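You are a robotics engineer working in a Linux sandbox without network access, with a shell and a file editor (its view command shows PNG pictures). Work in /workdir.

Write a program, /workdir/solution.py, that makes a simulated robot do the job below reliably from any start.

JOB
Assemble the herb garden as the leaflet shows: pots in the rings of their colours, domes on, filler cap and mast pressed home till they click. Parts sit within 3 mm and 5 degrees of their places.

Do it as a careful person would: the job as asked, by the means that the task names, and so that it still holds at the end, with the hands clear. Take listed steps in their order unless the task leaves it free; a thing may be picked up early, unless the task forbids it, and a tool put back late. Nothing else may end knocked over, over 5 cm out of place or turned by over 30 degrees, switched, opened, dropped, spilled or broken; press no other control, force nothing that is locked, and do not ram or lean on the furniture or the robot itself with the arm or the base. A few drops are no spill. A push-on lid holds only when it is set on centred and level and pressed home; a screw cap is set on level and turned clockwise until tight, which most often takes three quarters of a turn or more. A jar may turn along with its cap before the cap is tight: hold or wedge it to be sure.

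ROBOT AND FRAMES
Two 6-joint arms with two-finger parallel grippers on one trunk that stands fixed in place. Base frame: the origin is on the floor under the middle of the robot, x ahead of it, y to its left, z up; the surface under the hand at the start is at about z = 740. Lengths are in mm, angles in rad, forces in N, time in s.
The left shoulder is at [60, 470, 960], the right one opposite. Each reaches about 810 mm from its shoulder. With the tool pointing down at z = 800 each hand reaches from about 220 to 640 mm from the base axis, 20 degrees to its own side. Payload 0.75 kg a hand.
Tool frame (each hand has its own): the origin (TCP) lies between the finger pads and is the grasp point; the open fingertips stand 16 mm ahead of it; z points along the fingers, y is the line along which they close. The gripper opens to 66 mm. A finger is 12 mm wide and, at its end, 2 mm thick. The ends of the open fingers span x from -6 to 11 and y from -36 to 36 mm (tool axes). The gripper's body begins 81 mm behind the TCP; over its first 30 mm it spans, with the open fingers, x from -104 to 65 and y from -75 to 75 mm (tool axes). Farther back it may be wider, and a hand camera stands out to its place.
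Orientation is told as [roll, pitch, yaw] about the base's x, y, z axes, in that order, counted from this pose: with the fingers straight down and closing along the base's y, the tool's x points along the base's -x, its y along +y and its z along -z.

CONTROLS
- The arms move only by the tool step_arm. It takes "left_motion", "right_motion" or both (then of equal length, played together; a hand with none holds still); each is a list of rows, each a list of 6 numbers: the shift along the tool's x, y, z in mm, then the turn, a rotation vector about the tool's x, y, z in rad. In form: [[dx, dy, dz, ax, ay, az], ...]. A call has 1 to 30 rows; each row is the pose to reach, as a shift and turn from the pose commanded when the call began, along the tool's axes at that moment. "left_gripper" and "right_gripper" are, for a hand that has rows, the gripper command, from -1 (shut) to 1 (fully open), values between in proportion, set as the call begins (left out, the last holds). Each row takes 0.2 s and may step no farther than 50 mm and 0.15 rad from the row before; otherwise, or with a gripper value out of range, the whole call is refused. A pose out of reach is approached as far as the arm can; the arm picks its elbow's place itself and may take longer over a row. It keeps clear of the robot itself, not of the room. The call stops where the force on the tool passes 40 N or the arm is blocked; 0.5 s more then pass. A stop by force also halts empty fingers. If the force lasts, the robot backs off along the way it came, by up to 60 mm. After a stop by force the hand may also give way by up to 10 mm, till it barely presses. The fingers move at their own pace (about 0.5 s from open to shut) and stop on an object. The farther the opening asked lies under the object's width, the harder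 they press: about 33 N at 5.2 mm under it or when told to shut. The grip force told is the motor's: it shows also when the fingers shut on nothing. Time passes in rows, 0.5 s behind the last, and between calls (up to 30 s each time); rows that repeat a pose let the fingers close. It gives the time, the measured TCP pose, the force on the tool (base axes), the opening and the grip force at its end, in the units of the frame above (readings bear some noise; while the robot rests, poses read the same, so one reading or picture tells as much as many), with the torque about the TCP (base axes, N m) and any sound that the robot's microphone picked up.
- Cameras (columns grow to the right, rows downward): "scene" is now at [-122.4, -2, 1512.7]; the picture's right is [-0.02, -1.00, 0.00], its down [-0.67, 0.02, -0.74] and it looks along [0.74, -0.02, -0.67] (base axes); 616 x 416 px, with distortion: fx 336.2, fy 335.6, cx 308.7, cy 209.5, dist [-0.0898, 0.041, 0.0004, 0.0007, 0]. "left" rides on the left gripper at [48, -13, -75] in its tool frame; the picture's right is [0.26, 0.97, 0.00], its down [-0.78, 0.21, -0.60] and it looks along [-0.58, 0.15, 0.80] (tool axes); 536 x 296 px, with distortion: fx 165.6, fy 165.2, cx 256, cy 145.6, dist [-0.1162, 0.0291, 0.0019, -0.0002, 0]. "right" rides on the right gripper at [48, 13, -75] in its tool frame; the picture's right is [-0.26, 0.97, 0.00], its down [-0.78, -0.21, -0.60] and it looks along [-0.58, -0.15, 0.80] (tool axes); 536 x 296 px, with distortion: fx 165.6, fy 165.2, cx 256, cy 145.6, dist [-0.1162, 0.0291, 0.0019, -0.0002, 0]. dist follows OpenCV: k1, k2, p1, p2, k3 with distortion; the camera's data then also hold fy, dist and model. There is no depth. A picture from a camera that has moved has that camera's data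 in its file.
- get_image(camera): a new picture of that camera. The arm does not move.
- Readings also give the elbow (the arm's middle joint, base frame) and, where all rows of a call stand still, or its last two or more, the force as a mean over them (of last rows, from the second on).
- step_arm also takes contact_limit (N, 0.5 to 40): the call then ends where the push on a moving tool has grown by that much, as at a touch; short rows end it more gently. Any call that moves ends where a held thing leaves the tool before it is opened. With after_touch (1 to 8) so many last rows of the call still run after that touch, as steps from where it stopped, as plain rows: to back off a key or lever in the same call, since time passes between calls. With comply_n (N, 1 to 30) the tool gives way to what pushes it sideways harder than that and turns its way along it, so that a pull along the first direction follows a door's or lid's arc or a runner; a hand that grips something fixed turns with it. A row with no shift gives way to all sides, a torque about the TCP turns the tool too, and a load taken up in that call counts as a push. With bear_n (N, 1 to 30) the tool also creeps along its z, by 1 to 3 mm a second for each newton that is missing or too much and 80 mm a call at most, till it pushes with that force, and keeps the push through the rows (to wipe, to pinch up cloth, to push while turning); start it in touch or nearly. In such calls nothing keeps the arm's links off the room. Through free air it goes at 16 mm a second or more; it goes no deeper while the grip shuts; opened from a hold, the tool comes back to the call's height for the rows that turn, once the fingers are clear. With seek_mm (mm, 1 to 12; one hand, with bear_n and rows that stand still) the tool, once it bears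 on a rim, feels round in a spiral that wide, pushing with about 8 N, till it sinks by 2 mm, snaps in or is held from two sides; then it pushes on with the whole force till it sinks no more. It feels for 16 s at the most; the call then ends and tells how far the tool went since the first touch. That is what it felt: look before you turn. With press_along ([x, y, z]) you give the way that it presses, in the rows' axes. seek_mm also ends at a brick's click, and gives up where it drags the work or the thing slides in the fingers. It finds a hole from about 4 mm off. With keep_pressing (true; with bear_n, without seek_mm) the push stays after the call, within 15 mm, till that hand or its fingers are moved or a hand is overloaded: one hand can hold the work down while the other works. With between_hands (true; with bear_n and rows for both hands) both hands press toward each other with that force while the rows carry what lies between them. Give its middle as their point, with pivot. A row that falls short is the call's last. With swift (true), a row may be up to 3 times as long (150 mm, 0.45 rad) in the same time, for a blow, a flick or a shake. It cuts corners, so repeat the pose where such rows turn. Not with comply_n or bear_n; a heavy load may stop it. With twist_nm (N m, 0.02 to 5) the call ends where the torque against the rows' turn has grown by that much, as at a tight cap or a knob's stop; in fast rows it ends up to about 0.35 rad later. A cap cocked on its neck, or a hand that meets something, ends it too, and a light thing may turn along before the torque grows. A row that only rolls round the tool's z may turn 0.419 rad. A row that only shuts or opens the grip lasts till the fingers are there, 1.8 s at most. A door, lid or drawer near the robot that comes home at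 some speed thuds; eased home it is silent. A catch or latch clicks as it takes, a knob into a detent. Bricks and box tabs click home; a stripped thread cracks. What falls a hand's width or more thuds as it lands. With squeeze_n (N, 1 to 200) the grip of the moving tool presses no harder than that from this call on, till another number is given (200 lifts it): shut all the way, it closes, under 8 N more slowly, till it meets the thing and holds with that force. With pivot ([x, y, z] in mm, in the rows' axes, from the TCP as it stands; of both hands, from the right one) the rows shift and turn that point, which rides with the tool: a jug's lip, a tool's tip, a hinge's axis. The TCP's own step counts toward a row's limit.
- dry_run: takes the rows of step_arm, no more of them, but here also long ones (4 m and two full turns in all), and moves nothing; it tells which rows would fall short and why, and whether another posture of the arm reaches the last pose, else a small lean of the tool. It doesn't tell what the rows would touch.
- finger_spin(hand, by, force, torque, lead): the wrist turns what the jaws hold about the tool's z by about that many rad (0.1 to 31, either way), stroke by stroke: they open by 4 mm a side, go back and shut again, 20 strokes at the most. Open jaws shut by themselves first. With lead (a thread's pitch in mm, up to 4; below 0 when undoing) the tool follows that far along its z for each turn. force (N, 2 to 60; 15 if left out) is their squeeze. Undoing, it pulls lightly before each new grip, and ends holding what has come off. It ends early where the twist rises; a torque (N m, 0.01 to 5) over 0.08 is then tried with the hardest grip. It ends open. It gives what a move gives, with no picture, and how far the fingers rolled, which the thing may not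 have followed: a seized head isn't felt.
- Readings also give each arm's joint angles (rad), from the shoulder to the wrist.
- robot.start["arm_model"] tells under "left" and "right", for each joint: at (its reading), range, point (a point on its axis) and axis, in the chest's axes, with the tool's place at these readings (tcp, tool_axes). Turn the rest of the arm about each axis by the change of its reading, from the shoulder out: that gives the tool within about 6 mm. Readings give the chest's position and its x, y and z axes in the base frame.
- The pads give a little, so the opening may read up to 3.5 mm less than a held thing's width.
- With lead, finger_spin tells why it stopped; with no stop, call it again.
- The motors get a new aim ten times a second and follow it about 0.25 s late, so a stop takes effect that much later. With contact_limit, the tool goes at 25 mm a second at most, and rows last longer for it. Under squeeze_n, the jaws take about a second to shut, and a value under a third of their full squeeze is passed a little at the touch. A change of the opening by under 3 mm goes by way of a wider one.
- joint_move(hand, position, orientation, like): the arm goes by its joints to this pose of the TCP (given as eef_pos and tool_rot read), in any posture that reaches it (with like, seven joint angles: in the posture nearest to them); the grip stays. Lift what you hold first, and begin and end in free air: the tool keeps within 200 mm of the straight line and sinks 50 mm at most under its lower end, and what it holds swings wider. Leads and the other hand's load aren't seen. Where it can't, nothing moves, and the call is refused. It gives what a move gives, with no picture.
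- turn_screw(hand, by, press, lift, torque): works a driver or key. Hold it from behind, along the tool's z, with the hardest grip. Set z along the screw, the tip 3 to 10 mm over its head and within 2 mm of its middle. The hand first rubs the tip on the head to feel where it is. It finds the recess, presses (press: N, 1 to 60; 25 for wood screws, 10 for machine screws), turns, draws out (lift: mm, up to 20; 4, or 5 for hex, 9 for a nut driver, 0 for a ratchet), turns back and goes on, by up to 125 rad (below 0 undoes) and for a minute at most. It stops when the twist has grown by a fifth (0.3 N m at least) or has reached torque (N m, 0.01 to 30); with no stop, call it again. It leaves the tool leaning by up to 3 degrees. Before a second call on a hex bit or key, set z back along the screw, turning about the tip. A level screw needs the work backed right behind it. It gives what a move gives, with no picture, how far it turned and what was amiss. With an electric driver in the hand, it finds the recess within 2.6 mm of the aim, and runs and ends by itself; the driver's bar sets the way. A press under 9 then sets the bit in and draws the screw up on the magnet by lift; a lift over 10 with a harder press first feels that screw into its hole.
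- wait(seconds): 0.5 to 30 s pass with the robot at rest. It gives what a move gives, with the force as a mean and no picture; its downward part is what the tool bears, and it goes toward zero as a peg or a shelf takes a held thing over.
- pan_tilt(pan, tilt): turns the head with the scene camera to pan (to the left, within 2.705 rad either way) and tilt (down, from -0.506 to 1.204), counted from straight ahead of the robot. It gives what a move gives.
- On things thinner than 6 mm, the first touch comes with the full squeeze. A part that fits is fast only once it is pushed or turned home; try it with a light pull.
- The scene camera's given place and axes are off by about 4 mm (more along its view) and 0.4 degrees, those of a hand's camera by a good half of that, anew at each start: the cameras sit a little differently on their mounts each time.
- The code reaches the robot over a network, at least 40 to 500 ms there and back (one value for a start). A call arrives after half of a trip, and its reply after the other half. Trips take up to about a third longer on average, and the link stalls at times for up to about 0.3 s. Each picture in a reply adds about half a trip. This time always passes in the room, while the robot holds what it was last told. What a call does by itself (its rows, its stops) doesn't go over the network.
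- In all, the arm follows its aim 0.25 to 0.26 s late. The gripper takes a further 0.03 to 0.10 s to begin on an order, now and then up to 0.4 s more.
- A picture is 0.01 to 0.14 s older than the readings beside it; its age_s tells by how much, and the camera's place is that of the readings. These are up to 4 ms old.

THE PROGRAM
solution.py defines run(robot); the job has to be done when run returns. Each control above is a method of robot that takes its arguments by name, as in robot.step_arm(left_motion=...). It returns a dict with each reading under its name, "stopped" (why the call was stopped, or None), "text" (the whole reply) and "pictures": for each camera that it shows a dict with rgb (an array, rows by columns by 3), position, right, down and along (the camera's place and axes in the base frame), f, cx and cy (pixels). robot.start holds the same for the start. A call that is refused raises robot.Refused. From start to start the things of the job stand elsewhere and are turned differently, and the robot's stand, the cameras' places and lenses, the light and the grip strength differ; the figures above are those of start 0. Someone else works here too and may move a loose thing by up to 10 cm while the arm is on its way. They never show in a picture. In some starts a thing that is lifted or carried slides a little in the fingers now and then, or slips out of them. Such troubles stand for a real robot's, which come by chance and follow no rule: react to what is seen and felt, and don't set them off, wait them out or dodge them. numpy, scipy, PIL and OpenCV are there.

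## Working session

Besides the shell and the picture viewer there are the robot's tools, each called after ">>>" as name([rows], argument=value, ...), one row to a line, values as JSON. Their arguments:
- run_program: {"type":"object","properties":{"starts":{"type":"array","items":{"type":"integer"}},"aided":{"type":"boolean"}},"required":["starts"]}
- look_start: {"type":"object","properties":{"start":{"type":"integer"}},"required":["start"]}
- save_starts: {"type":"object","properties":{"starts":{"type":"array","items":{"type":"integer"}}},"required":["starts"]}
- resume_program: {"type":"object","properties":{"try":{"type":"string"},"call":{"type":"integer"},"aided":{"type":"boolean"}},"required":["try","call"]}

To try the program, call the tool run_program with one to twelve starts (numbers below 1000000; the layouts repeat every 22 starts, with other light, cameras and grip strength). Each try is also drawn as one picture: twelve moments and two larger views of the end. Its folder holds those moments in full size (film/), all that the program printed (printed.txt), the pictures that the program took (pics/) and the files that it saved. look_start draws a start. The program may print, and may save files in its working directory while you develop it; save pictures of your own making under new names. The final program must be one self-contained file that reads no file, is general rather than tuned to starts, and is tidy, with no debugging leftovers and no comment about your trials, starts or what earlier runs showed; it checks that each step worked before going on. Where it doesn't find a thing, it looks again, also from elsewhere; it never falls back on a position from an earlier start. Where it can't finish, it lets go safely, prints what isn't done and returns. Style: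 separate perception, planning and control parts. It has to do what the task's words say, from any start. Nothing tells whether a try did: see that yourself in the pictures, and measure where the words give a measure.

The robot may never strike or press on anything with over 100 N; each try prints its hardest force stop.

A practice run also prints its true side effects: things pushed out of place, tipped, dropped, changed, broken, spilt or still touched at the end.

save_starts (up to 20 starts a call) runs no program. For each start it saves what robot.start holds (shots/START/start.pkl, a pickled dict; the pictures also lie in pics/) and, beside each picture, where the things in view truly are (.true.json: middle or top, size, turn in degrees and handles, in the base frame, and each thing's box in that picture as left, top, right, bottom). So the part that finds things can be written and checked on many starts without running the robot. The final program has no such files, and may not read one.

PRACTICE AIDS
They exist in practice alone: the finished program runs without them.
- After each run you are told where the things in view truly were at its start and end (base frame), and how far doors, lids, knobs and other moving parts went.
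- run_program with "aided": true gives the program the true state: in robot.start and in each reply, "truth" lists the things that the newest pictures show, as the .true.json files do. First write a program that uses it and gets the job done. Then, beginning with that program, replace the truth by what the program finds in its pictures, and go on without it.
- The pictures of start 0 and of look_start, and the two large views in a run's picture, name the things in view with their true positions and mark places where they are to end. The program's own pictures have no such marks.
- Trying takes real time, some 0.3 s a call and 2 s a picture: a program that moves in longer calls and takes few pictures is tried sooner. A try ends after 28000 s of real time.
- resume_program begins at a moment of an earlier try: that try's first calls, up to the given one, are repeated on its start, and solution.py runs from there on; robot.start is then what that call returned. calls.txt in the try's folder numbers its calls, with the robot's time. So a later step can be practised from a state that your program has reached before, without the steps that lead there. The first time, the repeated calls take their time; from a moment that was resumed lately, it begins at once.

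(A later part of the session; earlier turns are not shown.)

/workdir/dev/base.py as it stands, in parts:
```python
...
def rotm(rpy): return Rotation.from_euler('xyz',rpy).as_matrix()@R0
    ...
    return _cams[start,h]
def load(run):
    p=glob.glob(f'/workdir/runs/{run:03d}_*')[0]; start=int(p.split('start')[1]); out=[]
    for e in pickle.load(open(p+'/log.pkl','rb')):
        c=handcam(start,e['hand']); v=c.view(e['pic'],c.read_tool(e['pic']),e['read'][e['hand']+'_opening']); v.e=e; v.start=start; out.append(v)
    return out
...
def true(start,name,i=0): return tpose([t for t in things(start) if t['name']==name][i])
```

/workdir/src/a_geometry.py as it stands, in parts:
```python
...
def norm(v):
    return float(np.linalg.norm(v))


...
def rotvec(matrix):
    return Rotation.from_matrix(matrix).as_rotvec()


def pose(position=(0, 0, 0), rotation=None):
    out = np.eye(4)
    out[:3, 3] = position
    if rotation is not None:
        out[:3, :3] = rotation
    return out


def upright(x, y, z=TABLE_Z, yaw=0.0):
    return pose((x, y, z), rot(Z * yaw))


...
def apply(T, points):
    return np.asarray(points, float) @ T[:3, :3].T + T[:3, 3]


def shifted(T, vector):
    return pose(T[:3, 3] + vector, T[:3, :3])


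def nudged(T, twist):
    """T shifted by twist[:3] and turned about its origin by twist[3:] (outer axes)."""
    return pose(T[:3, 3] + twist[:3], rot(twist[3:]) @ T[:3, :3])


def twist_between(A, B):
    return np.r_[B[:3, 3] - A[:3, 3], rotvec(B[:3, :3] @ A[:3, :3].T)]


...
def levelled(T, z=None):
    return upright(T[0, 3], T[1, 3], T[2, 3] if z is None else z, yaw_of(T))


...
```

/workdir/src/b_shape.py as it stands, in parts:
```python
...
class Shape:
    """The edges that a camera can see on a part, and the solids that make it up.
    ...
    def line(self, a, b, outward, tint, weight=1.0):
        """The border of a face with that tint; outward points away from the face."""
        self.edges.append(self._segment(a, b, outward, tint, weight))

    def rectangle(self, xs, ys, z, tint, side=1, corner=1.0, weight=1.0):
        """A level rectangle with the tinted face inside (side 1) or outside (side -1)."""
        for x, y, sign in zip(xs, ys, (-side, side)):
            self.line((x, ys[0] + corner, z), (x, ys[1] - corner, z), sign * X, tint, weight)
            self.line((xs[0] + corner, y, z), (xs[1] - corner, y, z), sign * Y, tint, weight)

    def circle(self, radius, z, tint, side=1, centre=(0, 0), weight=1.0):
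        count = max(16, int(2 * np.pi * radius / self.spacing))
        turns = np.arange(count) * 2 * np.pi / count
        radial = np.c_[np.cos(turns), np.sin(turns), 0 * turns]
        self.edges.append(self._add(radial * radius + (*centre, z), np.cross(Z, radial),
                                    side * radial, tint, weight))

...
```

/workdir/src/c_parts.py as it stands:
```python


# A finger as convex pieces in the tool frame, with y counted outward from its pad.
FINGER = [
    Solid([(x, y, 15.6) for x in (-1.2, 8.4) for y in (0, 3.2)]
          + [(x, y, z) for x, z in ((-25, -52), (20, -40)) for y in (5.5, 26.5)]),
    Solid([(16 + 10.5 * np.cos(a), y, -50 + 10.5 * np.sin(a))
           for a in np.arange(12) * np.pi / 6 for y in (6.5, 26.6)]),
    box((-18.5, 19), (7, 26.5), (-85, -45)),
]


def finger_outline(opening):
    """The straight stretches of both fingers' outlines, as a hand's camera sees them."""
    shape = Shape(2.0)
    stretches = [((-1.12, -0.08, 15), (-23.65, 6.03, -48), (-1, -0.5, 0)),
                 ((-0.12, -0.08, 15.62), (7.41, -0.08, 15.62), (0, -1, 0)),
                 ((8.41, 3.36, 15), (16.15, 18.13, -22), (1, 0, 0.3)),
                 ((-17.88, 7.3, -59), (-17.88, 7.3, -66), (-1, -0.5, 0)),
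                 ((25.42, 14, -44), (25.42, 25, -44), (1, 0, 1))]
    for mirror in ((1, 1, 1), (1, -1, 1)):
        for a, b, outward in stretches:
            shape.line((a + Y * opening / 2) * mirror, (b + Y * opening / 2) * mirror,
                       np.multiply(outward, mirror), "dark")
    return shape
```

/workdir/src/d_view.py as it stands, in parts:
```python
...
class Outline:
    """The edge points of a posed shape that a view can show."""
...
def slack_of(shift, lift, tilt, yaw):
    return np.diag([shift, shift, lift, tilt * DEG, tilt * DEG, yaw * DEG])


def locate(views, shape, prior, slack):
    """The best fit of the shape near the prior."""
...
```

>>> run_program(starts=[0,5,16,21], aided=true)

```text
start 0: the program ran to its end; ended at 285 s after 180 calls; force stops 0; side effects: none; picture: runs/009_start0/film.png
truly, at the start (base frame, mm): herb trough middle [563.0, -26.0, 776.0], turned -98.0 degrees; float gauge middle [408.0, -164.0, 781.0], turned -105.0 degrees; pot deck middle [441.0, 296.0, 755.0], turned -93.0 degrees; basil pot middle [372.0, -375.0, 777.0], turned -56.0 degrees; seedling dome middle [463.0, -443.0, 761.0], turned -100.0 degrees; thyme pot middle [526.0, -246.0, 777.0], turned -81.0 degrees; seedling dome middle [644.0, -340.0, 761.0], turned -78.0 degrees; sage pot middle [384.0, -263.0, 777.0], turned -54.0 degrees; seedling dome middle [626.0, -438.0, 761.0], turned -52.0 degrees; grow lamp middle [619.0, 284.0, 755.0], turned -72.0 degrees; filler cap middle [466.0, -332.0, 748.0], turned -66.0 degrees; lamp mast middle [626.0, -256.0, 863.0], turned -82.0 degrees; mast holder middle [626.0, -256.0, 760.0], turned -82.0 degrees
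truly, at the end (base frame, mm): herb trough middle [563.0, -26.0, 776.0], turned -98.0 degrees; float gauge middle [408.0, -164.0, 781.0], turned -105.0 degrees; pot deck middle [441.0, 296.0, 755.0], turned -93.0 degrees; basil pot middle [372.0, -375.0, 777.0], turned -56.0 degrees; seedling dome middle [463.0, -443.0, 761.0], turned -100.0 degrees; thyme pot middle [526.0, -246.0, 777.0], turned -81.0 degrees; seedling dome middle [644.0, -340.0, 761.0], turned -78.0 degrees; sage pot middle [384.0, -263.0, 777.0], turned -54.0 degrees; seedling dome middle [626.0, -438.0, 761.0], turned -52.0 degrees; grow lamp middle [619.0, 284.0, 755.0], turned -72.0 degrees; filler cap middle [466.0, -332.0, 748.0], turned -66.0 degrees; lamp mast middle [626.0, -256.0, 863.0], turned -82.0 degrees; mast holder middle [626.0, -256.0, 760.0], turned -82.0 degrees
[350.7, 329.4, 989.9] [0.012, 0.029, -0.004] 2.0 None
[331.9, -330.9, 992.6] [-0.016, 0.028, 0.0] 3.2 None
left cmd [ 350.  330. 1000.] wd 402 err [-52.8 -94.5  56. ] [ 18.38 -40.66  -2.41] F [-0.7, 3.7, -0.8] op 66.0 0.1 None 143.4 []
right cmd [ 330. -330. 1000.] wd 387 err [ -0.3   3.4 -11.6] [-0.69  1.72  0.12] F [1.4, 1.1, -1.6] op 66.1 0.1 None 285.2 []
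real 269.13679099082947

start 5: the program ran to its end; ended at 300 s after 180 calls; force stops 0; side effects: none; picture: runs/009_start5/film.png
truly, at the start (base frame, mm): herb trough middle [530.0, -39.0, 776.0], turned -80.0 degrees; float gauge middle [360.0, -109.0, 781.0], turned -99.0 degrees; pot deck middle [492.0, 305.0, 755.0], turned -99.0 degrees; basil pot middle [348.0, -302.0, 777.0], turned -55.0 degrees; seedling dome middle [474.0, -476.0, 761.0], turned -77.0 degrees; thyme pot middle [544.0, -243.0, 777.0], turned -75.0 degrees; seedling dome middle [611.0, -352.0, 761.0], turned -78.0 degrees; sage pot middle [339.0, -210.0, 777.0], turned -106.0 degrees; seedling dome middle [640.0, -457.0, 761.0], turned -75.0 degrees; grow lamp middle [711.0, 262.0, 755.0], turned -111.0 degrees; filler cap middle [454.0, -379.0, 748.0], turned -55.0 degrees; lamp mast middle [648.0, -251.0, 863.0], turned -95.0 degrees; mast holder middle [648.0, -251.0, 760.0], turned -95.0 degrees
truly, at the end (base frame, mm): herb trough middle [530.0, -39.0, 776.0], turned -80.0 degrees; float gauge middle [360.0, -109.0, 781.0], turned -99.0 degrees; pot deck middle [492.0, 305.0, 755.0], turned -99.0 degrees; basil pot middle [348.0, -302.0, 777.0], turned -55.0 degrees; seedling dome middle [474.0, -476.0, 761.0], turned -77.0 degrees; thyme pot middle [544.0, -243.0, 777.0], turned -75.0 degrees; seedling dome middle [611.0, -352.0, 761.0], turned -78.0 degrees; sage pot middle [339.0, -210.0, 777.0], turned -106.0 degrees; seedling dome middle [640.0, -457.0, 761.0], turned -75.0 degrees; grow lamp middle [711.0, 262.0, 755.0], turned -111.0 degrees; filler cap middle [454.0, -379.0, 748.0], turned -55.0 degrees; lamp mast middle [648.0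, -251.0, 863.0], turned -95.0 degrees; mast holder middle [648.0, -251.0, 760.0], turned -95.0 degrees
[350.2, 329.1, 990.7] [0.017, 0.032, 0.005] 1.8 None
[329.8, -328.4, 991.7] [-0.014, 0.025, -0.002] 3.2 None
left cmd [ 350.  330. 1000.] wd 402 err [ -64.6   -8.7 -172.2] [ 10.01 -70.55 -17.96] F [0.3, 1.8, -1.9] op 65.8 0.1 None 147.3 ["left hand out of reach, approached as far as the arm can: row 2 (row 2: the arm would meet the robot's body; short by 11.0 mm and 0.07 rad)"]
right cmd [ 330. -330. 1000.] wd 387 err [34.5  9.5 25.3] [-6.37  0.79  7.45] F [4.1, 3.2, -0.1] op 65.8 0.1 None 299.6 []
real 271.33066153526306

start 16: the program ran to its end; ended at 345 s after 180 calls; force stops 1, the hardest at 40 N; side effects: none; picture: runs/009_start16/film.png
truly, at the start (base frame, mm): herb trough middle [500.0, -11.0, 776.0], turned -101.0 degrees; float gauge middle [353.0, -207.0, 781.0], turned -107.0 degrees; pot deck middle [479.0, 327.0, 755.0], turned -98.0 degrees; basil pot middle [376.0, -367.0, 777.0], turned -96.0 degrees; seedling dome middle [547.0, -474.0, 761.0], turned -71.0 degrees; thyme pot middle [551.0, -256.0, 777.0], turned -88.0 degrees; seedling dome middle [635.0, -345.0, 761.0], turned -83.0 degrees; sage pot middle [476.0, -343.0, 777.0], turned -85.0 degrees; seedling dome middle [710.0, -443.0, 761.0], turned -106.0 degrees; grow lamp middle [652.0, 304.0, 755.0], turned -81.0 degrees; filler cap middle [561.0, -377.0, 748.0], turned -99.0 degrees; lamp mast middle [635.0, -251.0, 863.0], turned -81.0 degrees; mast holder middle [635.0, -251.0, 760.0], turned -81.0 degrees
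truly, at the end (base frame, mm): herb trough middle [500.0, -11.0, 776.0], turned -101.0 degrees; float gauge middle [353.0, -207.0, 781.0], turned -107.0 degrees; pot deck middle [482.0, 331.0, 755.0], turned -98.0 degrees; basil pot middle [376.0, -367.0, 777.0], turned -96.0 degrees; seedling dome middle [547.0, -474.0, 761.0], turned -71.0 degrees; thyme pot middle [551.0, -256.0, 777.0], turned -88.0 degrees; seedling dome middle [635.0, -345.0, 761.0], turned -83.0 degrees; sage pot middle [476.0, -343.0, 777.0], turned -85.0 degrees; seedling dome middle [710.0, -443.0, 761.0], turned -106.0 degrees; grow lamp middle [652.0, 304.0, 755.0], turned -81.0 degrees; filler cap middle [561.0, -377.0, 748.0], turned -99.0 degrees; lamp mast middle [635.0, -251.0, 863.0], turned -81.0 degrees; mast holder middle [635.0, -251.0, 760.0], turned -81.0 degrees
[350.9, 328.5, 991.2] [0.014, 0.028, 0.0] 2.0 None
[331.2, -330.2, 992.5] [-0.016, 0.028, 0.002] 3.6 None
left cmd [490.75 395.88 853.81] wd 319 err [-117.25 -180.78  -89.51] [-14.02  13.51   2.02] F [-5.9, 4.1, 7.4] op 65.5 0.0 stopped in row 3 (left hand): the force on the tool passed its limit at 40 N (the readings are from after the stop); the commanded pose is now the measured one 153.5 ['stops so far: 1, the hardest at 40 N', 'stopped in row 3 (left hand): the force on the tool passed its limit at 40 N (the readings are from after the stop); the commanded pose is now the measured one']
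left cmd [ 350.  330. 1000.] wd 402 err [-1.8  3.6 -9.7] [0.68 1.09 0.68] F [-0.1, -0.4, -2.6] op 66.1 0.1 None 171.6 ['stops so far: 1, the hardest at 40 N']
right cmd [ 330. -330. 1000.] wd 387 err [-12.9  13.9 -17.4] [11.68  6.99  1.18] F [3.6, 1.6, -0.6] op 66.2 0.1 None 344.5 ['stops so far: 1, the hardest at 40 N']
real 292.5858747959137

start 21: the program ran to its end; ended at 285 s after 180 calls; force stops 1, the hardest at 40 N; side effects: none; picture: runs/009_start21/film.png
truly, at the start (base frame, mm): herb trough middle [499.0, -17.0, 776.0], turned -76.0 degrees; float gauge middle [325.0, -158.0, 781.0], turned -91.0 degrees; pot deck middle [478.0, 298.0, 755.0], turned -100.0 degrees; basil pot middle [378.0, -398.0, 777.0], turned -96.0 degrees; seedling dome middle [463.0, -465.0, 761.0], turned -62.0 degrees; thyme pot middle [553.0, -227.0, 777.0], turned -91.0 degrees; seedling dome middle [701.0, -354.0, 761.0], turned -64.0 degrees; sage pot middle [378.0, -323.0, 777.0], turned -84.0 degrees; seedling dome middle [655.0, -461.0, 761.0], turned -107.0 degrees; grow lamp middle [658.0, 328.0, 755.0], turned -102.0 degrees; filler cap middle [538.0, -308.0, 748.0], turned -112.0 degrees; lamp mast middle [643.0, -267.0, 863.0], turned -91.0 degrees; mast holder middle [643.0, -267.0, 760.0], turned -91.0 degrees
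truly, at the end (base frame, mm): herb trough middle [498.0, -17.0, 776.0], turned -76.0 degrees; float gauge middle [325.0, -158.0, 781.0], turned -91.0 degrees; pot deck middle [478.0, 298.0, 755.0], turned -100.0 degrees; basil pot middle [378.0, -398.0, 777.0], turned -96.0 degrees; seedling dome middle [463.0, -465.0, 761.0], turned -62.0 degrees; thyme pot middle [553.0, -227.0, 777.0], turned -91.0 degrees; seedling dome middle [701.0, -354.0, 761.0], turned -64.0 degrees; sage pot middle [378.0, -323.0, 777.0], turned -84.0 degrees; seedling dome middle [655.0, -461.0, 761.0], turned -107.0 degrees; grow lamp middle [658.0, 328.0, 755.0], turned -102.0 degrees; filler cap middle [538.0, -308.0, 748.0], turned -112.0 degrees; lamp mast middle [643.0, -267.0, 863.0], turned -91.0 degrees
[350.9, 328.6, 991.7] [0.014, 0.026, 0.002] 1.6 None
[330.5, -328.5, 993.1] [-0.01, 0.026, 0.0] 2.8 None
left cmd [421.23  81.59 894.38] wd 417 err [-46.93 -56.99 -76.38] [-22.29 -15.21  29.69] F [1.1, -0.5, -0.2] op 65.9 0.1 stopped in row 6 (left hand): the force on the tool passed its limit at 40 N (the readings are from after the stop); the commanded pose is now the measured one 24.2 ['stops so far: 1, the hardest at 40 N', 'stopped in row 6 (left hand): the force on the tool passed its limit at 40 N (the readings are from after the stop); the commanded pose is now the measured one']
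left cmd [ 350.  330. 1000.] wd 402 err [  29.3 -113.4   58.7] [-15.35  17.59  34.6 ] F [-3.6, 2.5, -2.0] op 65.9 0.0 None 143.8 ['stops so far: 1, the hardest at 40 N']
right cmd [ 330. -330. 1000.] wd 387 err [-170.4  154.2  -78. ] [  9.87  -7.93 -36.71] F [1.3, 2.8, -0.7] op 66.1 0.0 None 285.3 ['stops so far: 1, the hardest at 40 N']
real 266.1750612258911
```

```bash
cd /workdir; ls runs | tail -4
```

```text
009_start0
009_start16
009_start21
009_start5
```

```bash
cd /workdir/src; python3 - <<'EOF'
s=open('c_parts.py').read()
s=s.replace("""    stretches = [((-1.12, -0.08, 15), (-23.65, 6.03, -48), (-1, -0.5, 0)),
                 ((-0.12, -0.08, 15.62), (7.41, -0.08, 15.62), (0, -1, 0)),
                 ((8.41, 3.36, 15), (16.15, 18.13, -22), (1, 0, 0.3)),
                 ((-17.88, 7.3, -59), (-17.88, 7.3, -66), (-1, -0.5, 0)),
                 ((25.42, 14, -44), (25.42, 25, -44), (1, 0, 1))]""","""    stretches = [((-1.24, -0.27, 15), (-23.81, 5.95, -48), (-1, -0.5, 0)),
                 ((-0.24, -0.27, 15.71), (7.7, -0.27, 15.71), (0, -1, 0)),
                 ((8.7, 3.04, 15), (16.29, 18.1, -22), (1, 0, 0.3)),
                 ((-18.14, 7.3, -59), (-18.14, 7.3, -66), (-1, -0.5, 0)),
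                 ((25.52, 14, -44), (25.52, 25, -44), (1, 0, 1))]""")
s+='''

RIM_Z = 72.0
GAUGE_XY = (104.0, 30.0)
SOCKET_XY = (0.0, 88.0)
NECK_XY = (104.0, -28.0)
RING_XY = {"green": (-92.0, 14.0), "yellow": (-26.0, 14.0), "purple": (40.0, 14.0)}
DECK_TOP = 6.0
HANDLE_XY = (-25.0, -40.0)


def trough_shape():
    shape = Shape(4.0)
    shape.rectangle((-140, 140), (-70, 70), RIM_Z, "any", corner=10)
    shape.rectangle((-133, 133), (-63, 63), RIM_Z, "bright", side=-1, corner=3)
    shape.rectangle((-140, 140), (-70, 70), 0, "pale", corner=10, weight=0.5)
    shape.line((-19, 107, RIM_Z), (19, 107, RIM_Z), Y, "any")
    shape.rectangle((-8.5, 8.5), (79.5, 96.5), RIM_Z, "bright", side=-1, weight=2)
    shape.circle(16, 22, "bright", side=-1, centre=GAUGE_XY, weight=0.5)
    shape.circle(19, 22, "bright", centre=GAUGE_XY, weight=0.5)
    for side in (1, -1):
        shape.line((19 * side, 72, RIM_Z), (19 * side, 107, RIM_Z), side * X, "any")
        shape.solids += [box((140 * side, 133 * side), (-70, 70), (0, RIM_Z)),
                         box((-140, 140), (70 * side, 63 * side), (0, RIM_Z))]
    shape.solids += [box((-139, 139), (-69, 69), (-1, 3)), box((-19, 19), (70, 107), (0, RIM_Z))]
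    return shape


def deck_shape():
    shape = Shape(4.0)
    shape.rectangle((-132, 132), (-62, 62), DECK_TOP, "pale")
    for colour, centre in RING_XY.items():
        shape.circle(32, DECK_TOP, colour, centre=centre)
        shape.circle(25.2, DECK_TOP, colour, side=-1, centre=centre, weight=0.5)
    shape.circle(7, DECK_TOP, "bright", side=-1, centre=GAUGE_XY)
    shape.circle(9, DECK_TOP + 12, "bright", side=-1, centre=NECK_XY)
    x, y = HANDLE_XY
    shape.solids += [box((x - 28, x + 28), (y - 6, y + 6), (DECK_TOP, 30))]
    return shape


TROUGH = trough_shape()
DECK = deck_shape()
'''
open('c_parts.py','w').write(s)
EOF
cat > f_kinematics.py <<'EOF'


# ======================================================================
# Planning
# ======================================================================

SHOULDER = {"left": np.array([60.0, 470.0, 960.0]), "right": np.array([60.0, -470.0, 960.0])}
UPPER_ARM = np.array([60.0, 0.0, 300.0])
FOREARM = 300.0
HAND = 200.0
FLANGE = np.array([[0.0, 0, 1], [0, 1, 0], [-1, 0, 0]])
FINGERS_DOWN = np.diag([-1.0, 1, -1])
JOINT_LOW = np.array([-3.05, -1.81, 0.035, -3.05, -1.83, -3.05])
JOINT_HIGH = np.array([3.05, 1.22, 3.10, 3.05, 2.19, 3.05])


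def chain(side, q):
    """The tool's pose, and each joint's point and axis, at the joint angles q."""
    hand = 1.0 if side == "right" else -1.0
    steps = ((hand * Z, 0.0, 0 * X), (Y, 0.0, UPPER_ARM), (Y, -np.pi / 2, FOREARM * X),
             (hand * X, 0.0, 0 * X), (Y, 0.0, 0 * X), (hand * X, 0.0, HAND * X))
    place, turn, points, axes = SHOULDER[side], np.eye(3), [], []
    for angle, (axis, zero, link) in zip(q, steps):
        points.append(place)
        axes.append(turn @ axis)
        turn = turn @ rot(axis * (angle + zero))
        place = place + turn @ link
    return pose(place, turn @ FLANGE), np.array(points), np.array(axes)


def arm_jacobian(side, q):
    tool, points, axes = chain(side, q)
    return np.vstack([np.cross(axes, tool[:3, 3] - points).T, axes.T])


def joint_angles(side, tool, near):
    """The joint angles nearest to `near` that reach the pose, or None."""
    hand = 1.0 if side == "right" else -1.0
    wrist = tool[:3, 3] - HAND * tool[:3, 2] - SHOULDER[side]
    upper, span = norm(UPPER_ARM), norm(wrist)
    if not 100 < span < upper + FOREARM:
        return None
    crook = np.arctan2(UPPER_ARM[0], UPPER_ARM[2])
    bend = np.arccos((span ** 2 - upper ** 2 - FOREARM ** 2) / (2 * upper * FOREARM))
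    lean = np.arctan2(norm(wrist[:2]), wrist[2]) - np.arctan2(FOREARM * np.sin(bend), upper + FOREARM * np.cos(bend))
    heading = np.arctan2(wrist[1], wrist[0])
    m = (rot(Z * heading) @ rot(Y * (lean + bend - np.pi / 2))).T @ tool[:3, :3] @ FLANGE.T
    options = [np.array([hand * heading, lean - crook, bend + crook,
                         hand * np.arctan2(flip * m[1, 0], -flip * m[2, 0]),
                         flip * np.arccos(np.clip(m[0, 0], -1, 1)),
                         hand * np.arctan2(flip * m[0, 1], flip * m[0, 2])]) for flip in (1, -1)]
    q = min(options, key=lambda option: norm(option - near))
    return q if (q > JOINT_LOW).all() and (q < JOINT_HIGH).all() else None


def gravity_torque(side, q, load=0.0):
    """Roughly what each joint bears (N m) of the arm's weight and of a load (N) at the tool."""
    tool, points, axes = chain(side, q)
    weights = ((2, (points[1] + points[2]) / 2, 8.0), (3, (points[2] + points[3]) / 2, 8.0),
               (6, apply(tool, (-15, 0, -115)), 7.0), (6, tool[:3, 3], load))
    torque = np.zeros(6)
    for carriers, place, newtons in weights:
        torque[:carriers] += (np.cross(place - points, -Z * newtons) * axes).sum(1)[:carriers] / 1000
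    return torque
EOF
cd ../dev; sed -i "s|def load(run):|def load(run,start=''):|; s|{run:03d}_\*')|{run:03d}_start{start}'+('' if start!='' else '*'))|" base.py; cat > cal1.py <<'EOF'
from base import *
out={}
for st in (0,5,16,21):
    V=load(9,st); R=[]
    for v in V:
        h=v.e['hand']; qr=np.delete(v.e['read'][h+'_joint angles'],2); q=joint_angles(h,v.tool,qr)
        if q is None: continue
        for name,S in (('herb trough',TROUGH),('pot deck',DECK)):
            if st==16 and name=='pot deck': continue
            T0=true(st,name)
            if len(Outline(v,S,T0))<130 or norm(v.eye-T0[:3,3])>380: continue
            # slack: rotation about the tool
            d=T0[:3,3]-v.tool[:3,3]; A=np.eye(6); A[:3,3:]=np.cross(np.eye(3),d).T
            f=locate([v],S,T0,A@slack_of(6,6,3,3))
            if f.support>0.8 and f.spread[3:].max()<0.5*DEG: R.append(dict(h=h,q=q,tool=v.tool,T=f.T,name=name,T0=T0,sp=f.spread,dq=np.abs(q-qr).max()))
    out[st]=R; print(st,len(R),max(r['dq'] for r in R))
pickle.dump(out,open('cal.pkl','wb'))
for r in out[5]:
    tw=twist_between(r['tool'],r['T0']@inv(r['T'])@r['tool']); Rt=r['tool'][:3,:3]
    print(r['h'][0],r['name'][:1],r['q'],tw[:3],tw[3:]/DEG,'toolframe',Rt.T@tw[:3],Rt.T@tw[3:]/DEG)
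EOF
time python3 cal1.py | sed 's/  */ /g'
```

```text
0 19 0.010078282473612976
5 20 0.05124104732616663
16 25 0.02532475620050878
21 15 0.012488526243912945
l p [ 0.56 0.05 2.44 1.33 -0.05 -1.77] [-1.6 5.36 1.94] [-1.83 -0.34 5.51] toolframe [ 3.56 2.64 -3.93] [-2.52 0.09 -5.24]
l p [ 0.92 0.17 2.73 0.68 -0.48 1.08] [ 0.28 -0.61 6.04] [-3.17 -0.75 4.6 ] toolframe [-0.65 -4.21 -4.34] [ 1.72 -1.42 -5.18]
l p [ 0.68 0.22 2.49 0.49 -0.43 0.02] [-1.17 0.12 4.94] [-3.78 -0.69 4.09] toolframe [-2.72 -1.18 -4.13] [-0.28 -2.31 -5.11]
l p [ 1.1 0.55 2.85 0.88 -1.46 0.02] [-4.85 -1.94 6.35] [-4.89 -1.55 1.11] toolframe [-5.32 -1.77 -6.02] [-0.27 -2.35 -4.69]
r h [ 0.74 0.77 0.98 -0.02 1.27 -0.66] [-3.73 6.56 3.98] [ 2.27 -0.97 -4.14] toolframe [-6.16 4.42 -3.9 ] [ 0.91 -2.04 4.27]
r h [ 0.76 0.89 0.83 -0. 1.45 0.8 ] [-1.82 7.25 2.82] [ 1.57 -1.43 -4.08] toolframe [ 2.15 7.13 -2.9 ] [-1.69 -1.31 4.07]
r h [ 0.75 0.75 1.02 0.03 1.3 -0.5 ] [-3.69 7.13 4.55] [ 1.91 -0.94 -4.3 ] toolframe [-5.88 5.75 -4.17] [ 0.6 -2.07 4.29]
r h [ 0.74 0.71 1.14 0.11 1.02 -0.55] [-3.27 6.27 6.4 ] [ 2.3 0.05 -4.23] toolframe [-6.48 4.85 -5.04] [ 0.41 -1.95 4.38]
r h [0.77 0.58 1.16 0.02 1.32 0.33] [-2.44 7.2 3.77] [ 2.12 -1.29 -4.11] toolframe [-1.04 7.73 -3.34] [-1.11 -2.26 4.09]
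r h [ 0.78 0.73 1.01 -0.02 1.36 -0.16] [-3.57 7.89 4.18] [ 2.09 -1.17 -4.2 ] toolframe [-4.45 7.4 -4.24] [-0.12 -2.26 4.27]
r h [ 0.62 0.6 1.56 0.53 0.51 -1.11] [-2.86 2.05 6.58] [ 1.79 0.69 -4.49] toolframe [-4.76 2.38 -5.24] [ 1.54 -0.9 4.55]
r h [ 0.67 0.44 1.56 0.3 0.8 -0.26] [-3.33 7.29 11.22] [ 1.38 0.85 -4.84] toolframe [-6.23 9.41 -7.92] [ 0.27 -1.27 4.93]
r h [ 0.79 0.66 0.92 -0.03 1.31 -0.56] [-2.68 6.52 6.5 ] [ 2.73 -0.14 -3.93] toolframe [-6.99 3. -5.84] [ 0.35 -2.03 4.32]
r h [ 0.95 0.63 1.14 -0.38 0.97 0.68] [-6.36 8.78 5.73] [ 4.18 -0.56 -2.66] toolframe [-1.2 10.18 -6.73] [-1.71 -1.99 4.24]
r h [ 0.75 0.71 0.9 0.01 1.57 -0.4 ] [-2.93 7.46 3.97] [ 1.65 -1.17 -4.22] toolframe [-5.46 5.84 -4.01] [ 0.23 -2.11 4.17]
r h [ 0.89 0.67 1.08 -0.09 1.33 -0.22] [-4.53 7.19 3.78] [ 2.83 -1.24 -3.86] toolframe [-4.7 6.81 -4.26] [ 0.06 -2.7 4.14]
r h [ 0.77 0.54 1.19 -0.15 1.2 0.29] [-4.04 8.62 5.03] [ 2.67 -1.43 -3.76] toolframe [-2.11 9.04 -5.44] [-0.6 -2.24 4.24]
r h [ 0.87 0.33 1.66 -0.13 0.82 0.9 ] [-2.95 6.23 6.08] [ 3.47 -0.41 -3.29] toolframe [ 0.99 7.4 -5.36] [-2.37 -1.22 3.99]
r h [ 0.86 0.49 1.22 -0.04 1.14 -0.77] [-3.59 5.29 7.75] [ 3.16 0.29 -3.53] toolframe [-6.9 1.39 -7.18] [ 0.64 -2.27 4.12]
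r h [ 0.87 0.85 0.75 -0.08 1.39 0.46] [-3.66 8. 4.14] [ 2.73 -1.24 -3.9 ] toolframe [-0.56 8.79 -4.13] [-1.3 -2.22 4.2 ]
real	0m43.199s
user	1m5.591s
sys	0m0.902s
```

```bash
cd /workdir/dev; cat > cal2.py <<'EOF'
from base import *
from scipy.optimize import least_squares
D=pickle.load(open('cal.pkl','rb'))
for sag in (0,1,2):
  print('mode',sag)
  for st,R in D.items():
    for h in ('left','right'):
        Rs=[r for r in R if r['h']==h]
        if len(Rs)<6: continue
        for r in Rs: r['tau']=gravity_torque(h,r['q'])
        def res(x,raw=False):
            o=[]
            for r in Rs:
                q=r['q']+x[:6]*DEG+(x[6:12]*DEG*r['tau'] if sag>=1 else 0)+(x[18:24]*DEG*np.tanh(r['tau']/0.1) if sag>=2 else 0)
                Tt=chain(h,q)[0]; c=x[12:15] if r['name'][0]=='h' else x[15:18]
                Tm=r['T0']@upright(c[0],c[1],0,c[2]*DEG)@inv(r['T'])@r['tool']
                tw=twist_between(Tt,Tm); tw[3:]/=DEG; o.append(tw)
            if raw: return np.array(o)
            return np.r_[(np.array(o)/[1,1,1,.25,.25,.25]).ravel(),x[:6]/5,x[6:12]/[1,1,1,3,3,3],x[12:18]/0.3,x[18:]/1]
        s=least_squares(res,np.zeros(24),loss='soft_l1')
        print(st,h[0],len(Rs),'off',s.x[:6],'sag',s.x[7:12] if sag else '','play',s.x[19:] if sag>1 else '','rms',np.sqrt((res(s.x,True)**2).mean(0)))
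EOF
python3 cal2.py | sed 's/  */ /g'
cat > lag.py <<'EOF'
from base import *
for st in (0,5,16,21):
  M=pickle.load(open(f'../runs/009_start{st}/moves.pkl','rb'))
  for h in ('left','right'):
    rows=[]; prev=None
    for m in M:
        if m['hand']!=h: continue
        r=m['read']
        if 'out of reach' in r['text'] or r['stopped']: break
        qr=np.delete(r[h+'_joint angles'],2); T=pose(r[h+'_eef_pos'],rotm(r[h+'_tool_rot']))
        q=joint_angles(h,T,qr); T1=pose(m['p'],m['R']); qc=joint_angles(h,T1,qr)
        if q is None or qc is None: continue
        qb=joint_angles(h,nudged(T1,-0.3*twist_between(pose(m['p0'],m['R0']),T1)),qr)
        if qb is None: continue
        J=arm_jacobian(h,q); tq=J.T@np.r_[np.array(r[h+'_mean force'])/1000,r[h+'_wrist_torque']]
        if prev is not None and abs(q[4])>0.3: rows.append(np.array([qc-q,q-prev,qc-qb,gravity_torque(h,q),tq]))
        prev=q
    A=np.array(rows)
    if len(A)<20: continue
    print(st,h,len(A))
    for j in range(6):
        lag,mv,dc,tau,tq=A[:,:,j].T; ok=(np.abs(mv)>0.008)&(np.sign(mv)==np.sign(dc)); s=np.sign(mv)
        Xm=np.c_[1+0*s,tau,s,s*np.abs(tau)][ok]; c=np.linalg.solve(Xm.T@Xm+1e-3*np.eye(4),Xm.T@lag[ok]*1000)
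        k=np.polyfit(lag,tq,1)
        print('  j',j,ok.sum(),'c0,ctau,w0,wtau',c,'rms %.1f'%np.std(Xm@c-lag[ok]*1000),'tau %.1f..%.1f'%(tau.min(),tau.max()),'K',k,'r %.2f'%np.corrcoef(lag,tq)[0,1])
EOF
python3 lag.py | sed 's/  */ /g'
```

```text
mode 0
0 r 18 off [-0.46 -0.5 0.29 1.82 -0.34 -2.05] sag play rms [0.99 0.77 1.79 0.2 0.54 0.17]
5 r 16 off [ 0.67 -1.26 1.52 0.26 -2.45 4.78] sag play rms [0.84 1.11 1.82 0.23 0.35 0.16]
16 l 7 off [ 0.44 -0.02 0.11 -1.26 -0.23 1.06] sag play rms [1.34 0.93 2.27 0.21 0.54 0.27]
16 r 18 off [-0.66 -0.41 0.06 1.84 0.56 -0.34] sag play rms [2.23 0.99 4.34 0.27 0.8 0.17]
21 l 7 off [-1.68 -0.57 0.68 4.67 -1.1 0.36] sag play rms [1.81 1.17 2.04 0.35 0.81 0.12]
21 r 8 off [ 1.34 0.88 -1.9 -4.11 0.25 -2.64] sag play rms [0.9 3.44 2.14 0.21 0.74 0.24]
mode 1
0 r 18 off [-0.45 -0.97 1.25 1.91 -0.34 -2.02] sag [ 0.07 -0.3 -1.06 0.13 0.2 ] play rms [1.07 0.88 1.81 0.16 0.49 0.17]
5 r 16 off [ 0.68 -2.7 3.19 0.26 -2.55 4.79] sag [ 0.18 -0.48 -1.17 0.36 0.48] play rms [0.78 1.17 1.28 0.25 0.3 0.15]
16 l 7 off [ 0.48 0.36 0.75 -1.27 -0.12 1.2 ] sag [-0.05 -0.22 -0.48 -0.31 0.3 ] play rms [1.15 1. 2.22 0.18 0.53 0.28]
16 r 18 off [-0.65 -1.1 2.31 1.78 0.62 -0.27] sag [ 0.12 -0.74 0.09 0.61 -0.21] play rms [1.97 1.11 4.07 0.25 0.81 0.16]
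21 l 7 off [-1.67 -0.51 -0.14 4.61 -1.07 0.41] sag [-0.02 0.27 0.5 -0.39 -1.09] play rms [1.72 1.12 2.07 0.34 0.8 0.15]
21 r 8 off [ 1.33 -0.09 -1.07 -3.81 0.39 -2.64] sag [ 0.12 -0.24 -0.75 1.24 -2.01] play rms [0.87 3.52 1.9 0.21 0.75 0.15]
mode 2
0 r 18 off [-0.46 -0.9 1.16 1.93 -0.35 -2.03] sag [ 0.06 -0.29 -2.66 -0.29 0.13] play [-0.04 0.05 0.29 0.14 0.08] rms [1.07 0.89 1.82 0.16 0.47 0.17]
5 r 16 off [ 0.68 -2.6 3.06 0.26 -2.42 4.78] sag [ 0.18 -0.47 0.57 0.78 0.23] play [-0.09 0.1 -0.29 -0.22 0.26] rms [0.78 1.19 1.27 0.25 0.28 0.15]
16 l 7 off [ 0.49 0.41 0.82 -1.19 -0.09 1.26] sag [-0.06 -0.26 0.95 -0.94 -0.16] play [ 0.02 0.03 -0.48 0.15 0.03] rms [0.97 1.22 2.1 0.23 0.45 0.25]
16 r 18 off [-0.66 -1.05 2.22 1.78 0.61 -0.28] sag [ 0.12 -0.73 -0.14 0.28 -0.5 ] play [-0.04 0.08 0.05 0.1 0.06] rms [1.97 1.11 4.08 0.25 0.8 0.16]
21 l 7 off [-1.66 -0.51 -0.22 4.61 -1.1 0.43] sag [-0.02 0.31 -0.93 -0.35 -0.26] play [-0.02 -0.01 0.37 -0.02 -0.27] rms [1.75 1.11 2.11 0.32 0.77 0.16]
21 r 8 off [ 1.33 -0.14 -1.21 -3.72 0.39 -2.59] sag [ 0.13 -0.18 -0.66 -0.01 -0.44] play [-0.01 -0.05 -0.11 0.23 -0.42] rms [0.9 3.47 1.88 0.2 0.75 0.13]
0 right 66
 j 0 51 c0,ctau,w0,wtau [-0.36 0. 2.38 0. ] rms 1.6 tau 0.0..0.0 K [-22.36 0.02] r -0.27
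 j 1 43 c0,ctau,w0,wtau [-6.81 -2.68 10.59 1.29] rms 2.4 tau 3.7..8.2 K [-9.81 0.06] r -0.29
 j 2 55 c0,ctau,w0,wtau [-0.02 -2.07 10.12 -0.89] rms 4.5 tau 2.7..3.6 K [-123.56 -0.66] r -0.83
 j 3 47 c0,ctau,w0,wtau [-0.47 -7.03 2.8 -4.8 ] rms 3.9 tau -0.2..0.2 K [1.02 0.01] r 0.06
 j 4 58 c0,ctau,w0,wtau [ 0.87 -5.34 2.9 1.34] rms 3.2 tau -0.4..0.4 K [42.45 0.07] r 0.27
 j 5 51 c0,ctau,w0,wtau [ 0.49 -13.23 3.64 -44.22] rms 4.6 tau -0.1..0.0 K [-0.12 -0. ] r -0.02
5 right 57
 j 0 42 c0,ctau,w0,wtau [-0.01 0. 2.58 0. ] rms 1.4 tau 0.0..0.0 K [-10.86 -0.01] r -0.16
 j 1 36 c0,ctau,w0,wtau [ 6. -4.34 18.14 0.3 ] rms 3.2 tau 5.8..8.6 K [-3.97 0.25] r -0.11
 j 2 54 c0,ctau,w0,wtau [-13.38 2.36 18.83 -3.81] rms 5.9 tau 2.8..3.6 K [-92.06 -0.18] r -0.59
 j 3 33 c0,ctau,w0,wtau [ 0.92 -20.1 0.87 7.94] rms 4.5 tau -0.2..0.2 K [3.33 0. ] r 0.24
 j 4 52 c0,ctau,w0,wtau [ 0.92 -10.53 1.77 6.72] rms 4.2 tau -0.3..0.3 K [35.49 0.23] r 0.21
 j 5 41 c0,ctau,w0,wtau [ -0.67 -10.05 3.64 -12.68] rms 3.7 tau -0.0..0.1 K [0.46 0.01] r 0.09
```

```bash
cd /workdir/dev; cat > cal3.py <<'EOF'
from base import *
from scipy.optimize import least_squares
D=pickle.load(open('cal.pkl','rb'))
for st,h in ((0,'right'),(16,'right'),(5,'right')):
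    M=[m for m in pickle.load(open(f'../runs/009_start{st}/moves.pkl','rb')) if m['hand']==h]
    Q=np.array([np.delete(m['read'][h+'_joint angles'],2) for m in M])
    Rs=[r for r in D[st] if r['h']==h]
    for r in Rs:
        i=np.abs(Q-r['q']).max(1).argmin(); r['dir']=np.sign(Q[i]-Q[i-1]); r['tau']=gravity_torque(h,r['q']); r['F']=M[i]['read'][h+'_mean force']
    for mode in (0,1,2,3):
        def res(x,raw=False):
            o=[]
            for r in Rs:
                feat=[0*r['q'],r['dir'],r['q']-np.mean([a['q'] for a in Rs],0),np.sin(3*r['q'])][mode]
                q=r['q']+x[:6]*DEG+x[6:12]*DEG*feat
                Tt=chain(h,q)[0]; c=x[12:15] if r['name'][0]=='h' else x[15:18]
                tw=twist_between(Tt,r['T0']@upright(c[0],c[1],0,c[2]*DEG)@inv(r['T'])@r['tool']); tw[3:]/=DEG; o.append(tw)
            if raw: return np.array(o)
            return np.r_[(np.array(o)/[1,1,1,.25,.25,.25]).ravel(),x[:6]/5,x[6:12]/2,x[12:18]/0.3]
        s=least_squares(res,np.zeros(18),loss='soft_l1')
        print(st,mode,'off',s.x[:6],'k',s.x[6:12],'rms',np.sqrt((res(s.x,True)**2).mean(0)))
        if mode==0 and st==0:
            for r,e in zip(Rs,res(s.x,True)): print('   ',r['name'][0],r['q'],r['dir'].astype(int),'%.2f'%r['tau'][4],e,'sp %.2f'%(r['sp'][3:].max()/DEG))
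for v in load(8):
    best=max((locate([v],TROUGH,shifted(true(1,'herb trough'),(-dx,0,0)),slack_of(15,6,3,3)) for dx in (0,40,90)),key=lambda f:f.support); print(best.T[:3,3],rotvec(best.T[:3,:3]@levelled(best.T)[:3,:3].T)/DEG,best.support)
EOF
python3 cal3.py | sed 's/  */ /g'
```

```text
0 0 off [-0.46 -0.5 0.29 1.82 -0.34 -2.05] k [ 0. -0. 0. 0. -0. 0.] rms [0.99 0.77 1.79 0.2 0.54 0.17]
 h [ 1.05 0.45 1.79 -1.12 0.38 1. ] [ 1 1 -1 -1 -1 1] 0.09 [-1.17 1.34 0.34 -0.05 0.07 0.01] sp 0.17
 h [ 0.72 0.44 1.39 -0.02 0.78 -0.97] [-1 1 -1 1 1 -1] 0.35 [ 1.16 -0.6 -0.3 0.3 0.04 0.21] sp 0.33
 h [ 0.81 0.65 1.22 -0.25 0.87 1.53] [ 1 1 1 -1 -1 1] 0.23 [-0.88 -0.1 -1.38 -0.28 -0.2 -0.01] sp 0.21
 h [ 0.97 0.51 1.44 -0.27 0.76 0.1 ] [ 1 -1 1 -1 -1 -1] 0.33 [ 0.13 0.73 1.01 0.04 -0.01 0.03] sp 0.15
 h [0.73 0.52 1.45 0. 0.79 0.06] [-1 -1 1 1 1 -1] 0.32 [ 0.95 -0.6 2.83 0.15 0.95 -0.01] sp 0.14
 h [ 0.83 0.73 0.87 -0.13 1.39 0.45] [-1 1 -1 1 1 -1] 0.18 [ 1.99 0.92 3.3 -0.08 1.04 -0.15] sp 0.23
 h [ 0.89 0.57 1.27 -0.21 1.04 1.6 ] [ 1 -1 1 -1 -1 1] 0.15 [-0.45 -0.72 -1.48 -0.24 -0.29 0.15] sp 0.19
 h [ 0.82 0.53 1.51 -0.27 0.53 -0.24] [-1 1 1 -1 -1 -1] 0.39 [ 0.79 -0.53 0.66 0.15 0.34 0.16] sp 0.23
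 p [ 1.07 0.7 1.2 -0.36 0.86 1.27] [ 1 1 -1 -1 1 1] 0.23 [-0.24 0.61 -3.36 -0.11 -0.61 0.21] sp 0.31
 h [ 1.01 0.36 1.95 -1.59 0.43 2.04] [-1 -1 1 -1 -1 1] -0.20 [-1.18 -0. -0.66 -0.07 -0.11 0.12] sp 0.19
 h [ 0.93 0.54 1.33 -0.25 0.84 0.14] [-1 1 -1 1 1 -1] 0.33 [ 0.1 0.04 -0.12 0.12 -0.2 0.04] sp 0.18
 h [0.76 0.66 1.23 0.29 0.87 0.38] [-1 1 1 1 -1 1] 0.29 [ 0.32 1.02 0.46 -0.34 0.29 -0.36] sp 0.25
 h [0.69 0.67 1. 0.14 1.2 0.08] [-1 1 -1 -1 1 -1] 0.26 [ 1.96 -0.9 0.62 0.09 0.37 -0.11] sp 0.19
 h [ 0.8 0.61 1.49 -0.34 0.59 1.1 ] [ 1 -1 1 -1 -1 1] 0.28 [-0.74 0.32 -0.86 -0.38 -0.08 -0.19] sp 0.17
 h [ 0.88 0.6 1.32 -0.33 0.58 0.69] [-1 1 -1 1 1 -1] 0.39 [-0.24 -0.95 -0.93 0.11 -0.33 0.11] sp 0.15
 h [ 0.73 0.82 0.93 -0.05 1.33 1.42] [-1 1 -1 1 1 1] 0.05 [-0.14 0.24 0.3 -0.22 0.61 0.05] sp 0.21
 h [ 0.81 0.65 1.33 -0.16 0.87 0.18] [ 1 -1 1 -1 -1 -1] 0.27 [-0.59 1.37 2.85 -0.2 0.93 -0.35] sp 0.14
 h [ 0.71 0.39 1.78 0.37 0.49 -1.51] [-1 -1 1 1 -1 -1] 0.26 [ 1.42 -0.97 3.32 0.26 0.97 0.12] sp 0.15
0 1 off [-0.45 -0.49 0.24 1.84 -0.28 -2.01] k [ 0.07 0.03 0.02 0.09 -0.02 -0.03] rms [0.85 0.66 1.75 0.18 0.5 0.2 ]
0 2 off [-0.49 -0.4 0.05 1.95 -0.08 -2.1 ] k [ 0.69 0.78 0.55 0.08 0.55 -0.08] rms [0.87 0.75 1.73 0.16 0.45 0.19]
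0 3 off [-0.34 -0.06 0.06 1.95 -0.09 -2.11] k [-0.28 -0.41 -0.19 0.15 -0.22 0.16] rms [0.91 0.78 1.75 0.19 0.45 0.17]Traceback (most recent call last):
  File "/workdir/dev/cal3.py", line 9, in <module>
    i=np.abs(Q-r['q']).max(1).argmin(); r['dir']=np.sign(Q[i]-Q[i-1]); r['tau']=gravity_torque(h,r['q']); r['F']=M[i]['read'][h+'_mean force']
                                                                                                                 ~~~~~~~~~~~~^^^^^^^^^^^^^^^^^
KeyError: 'right_mean force'
```

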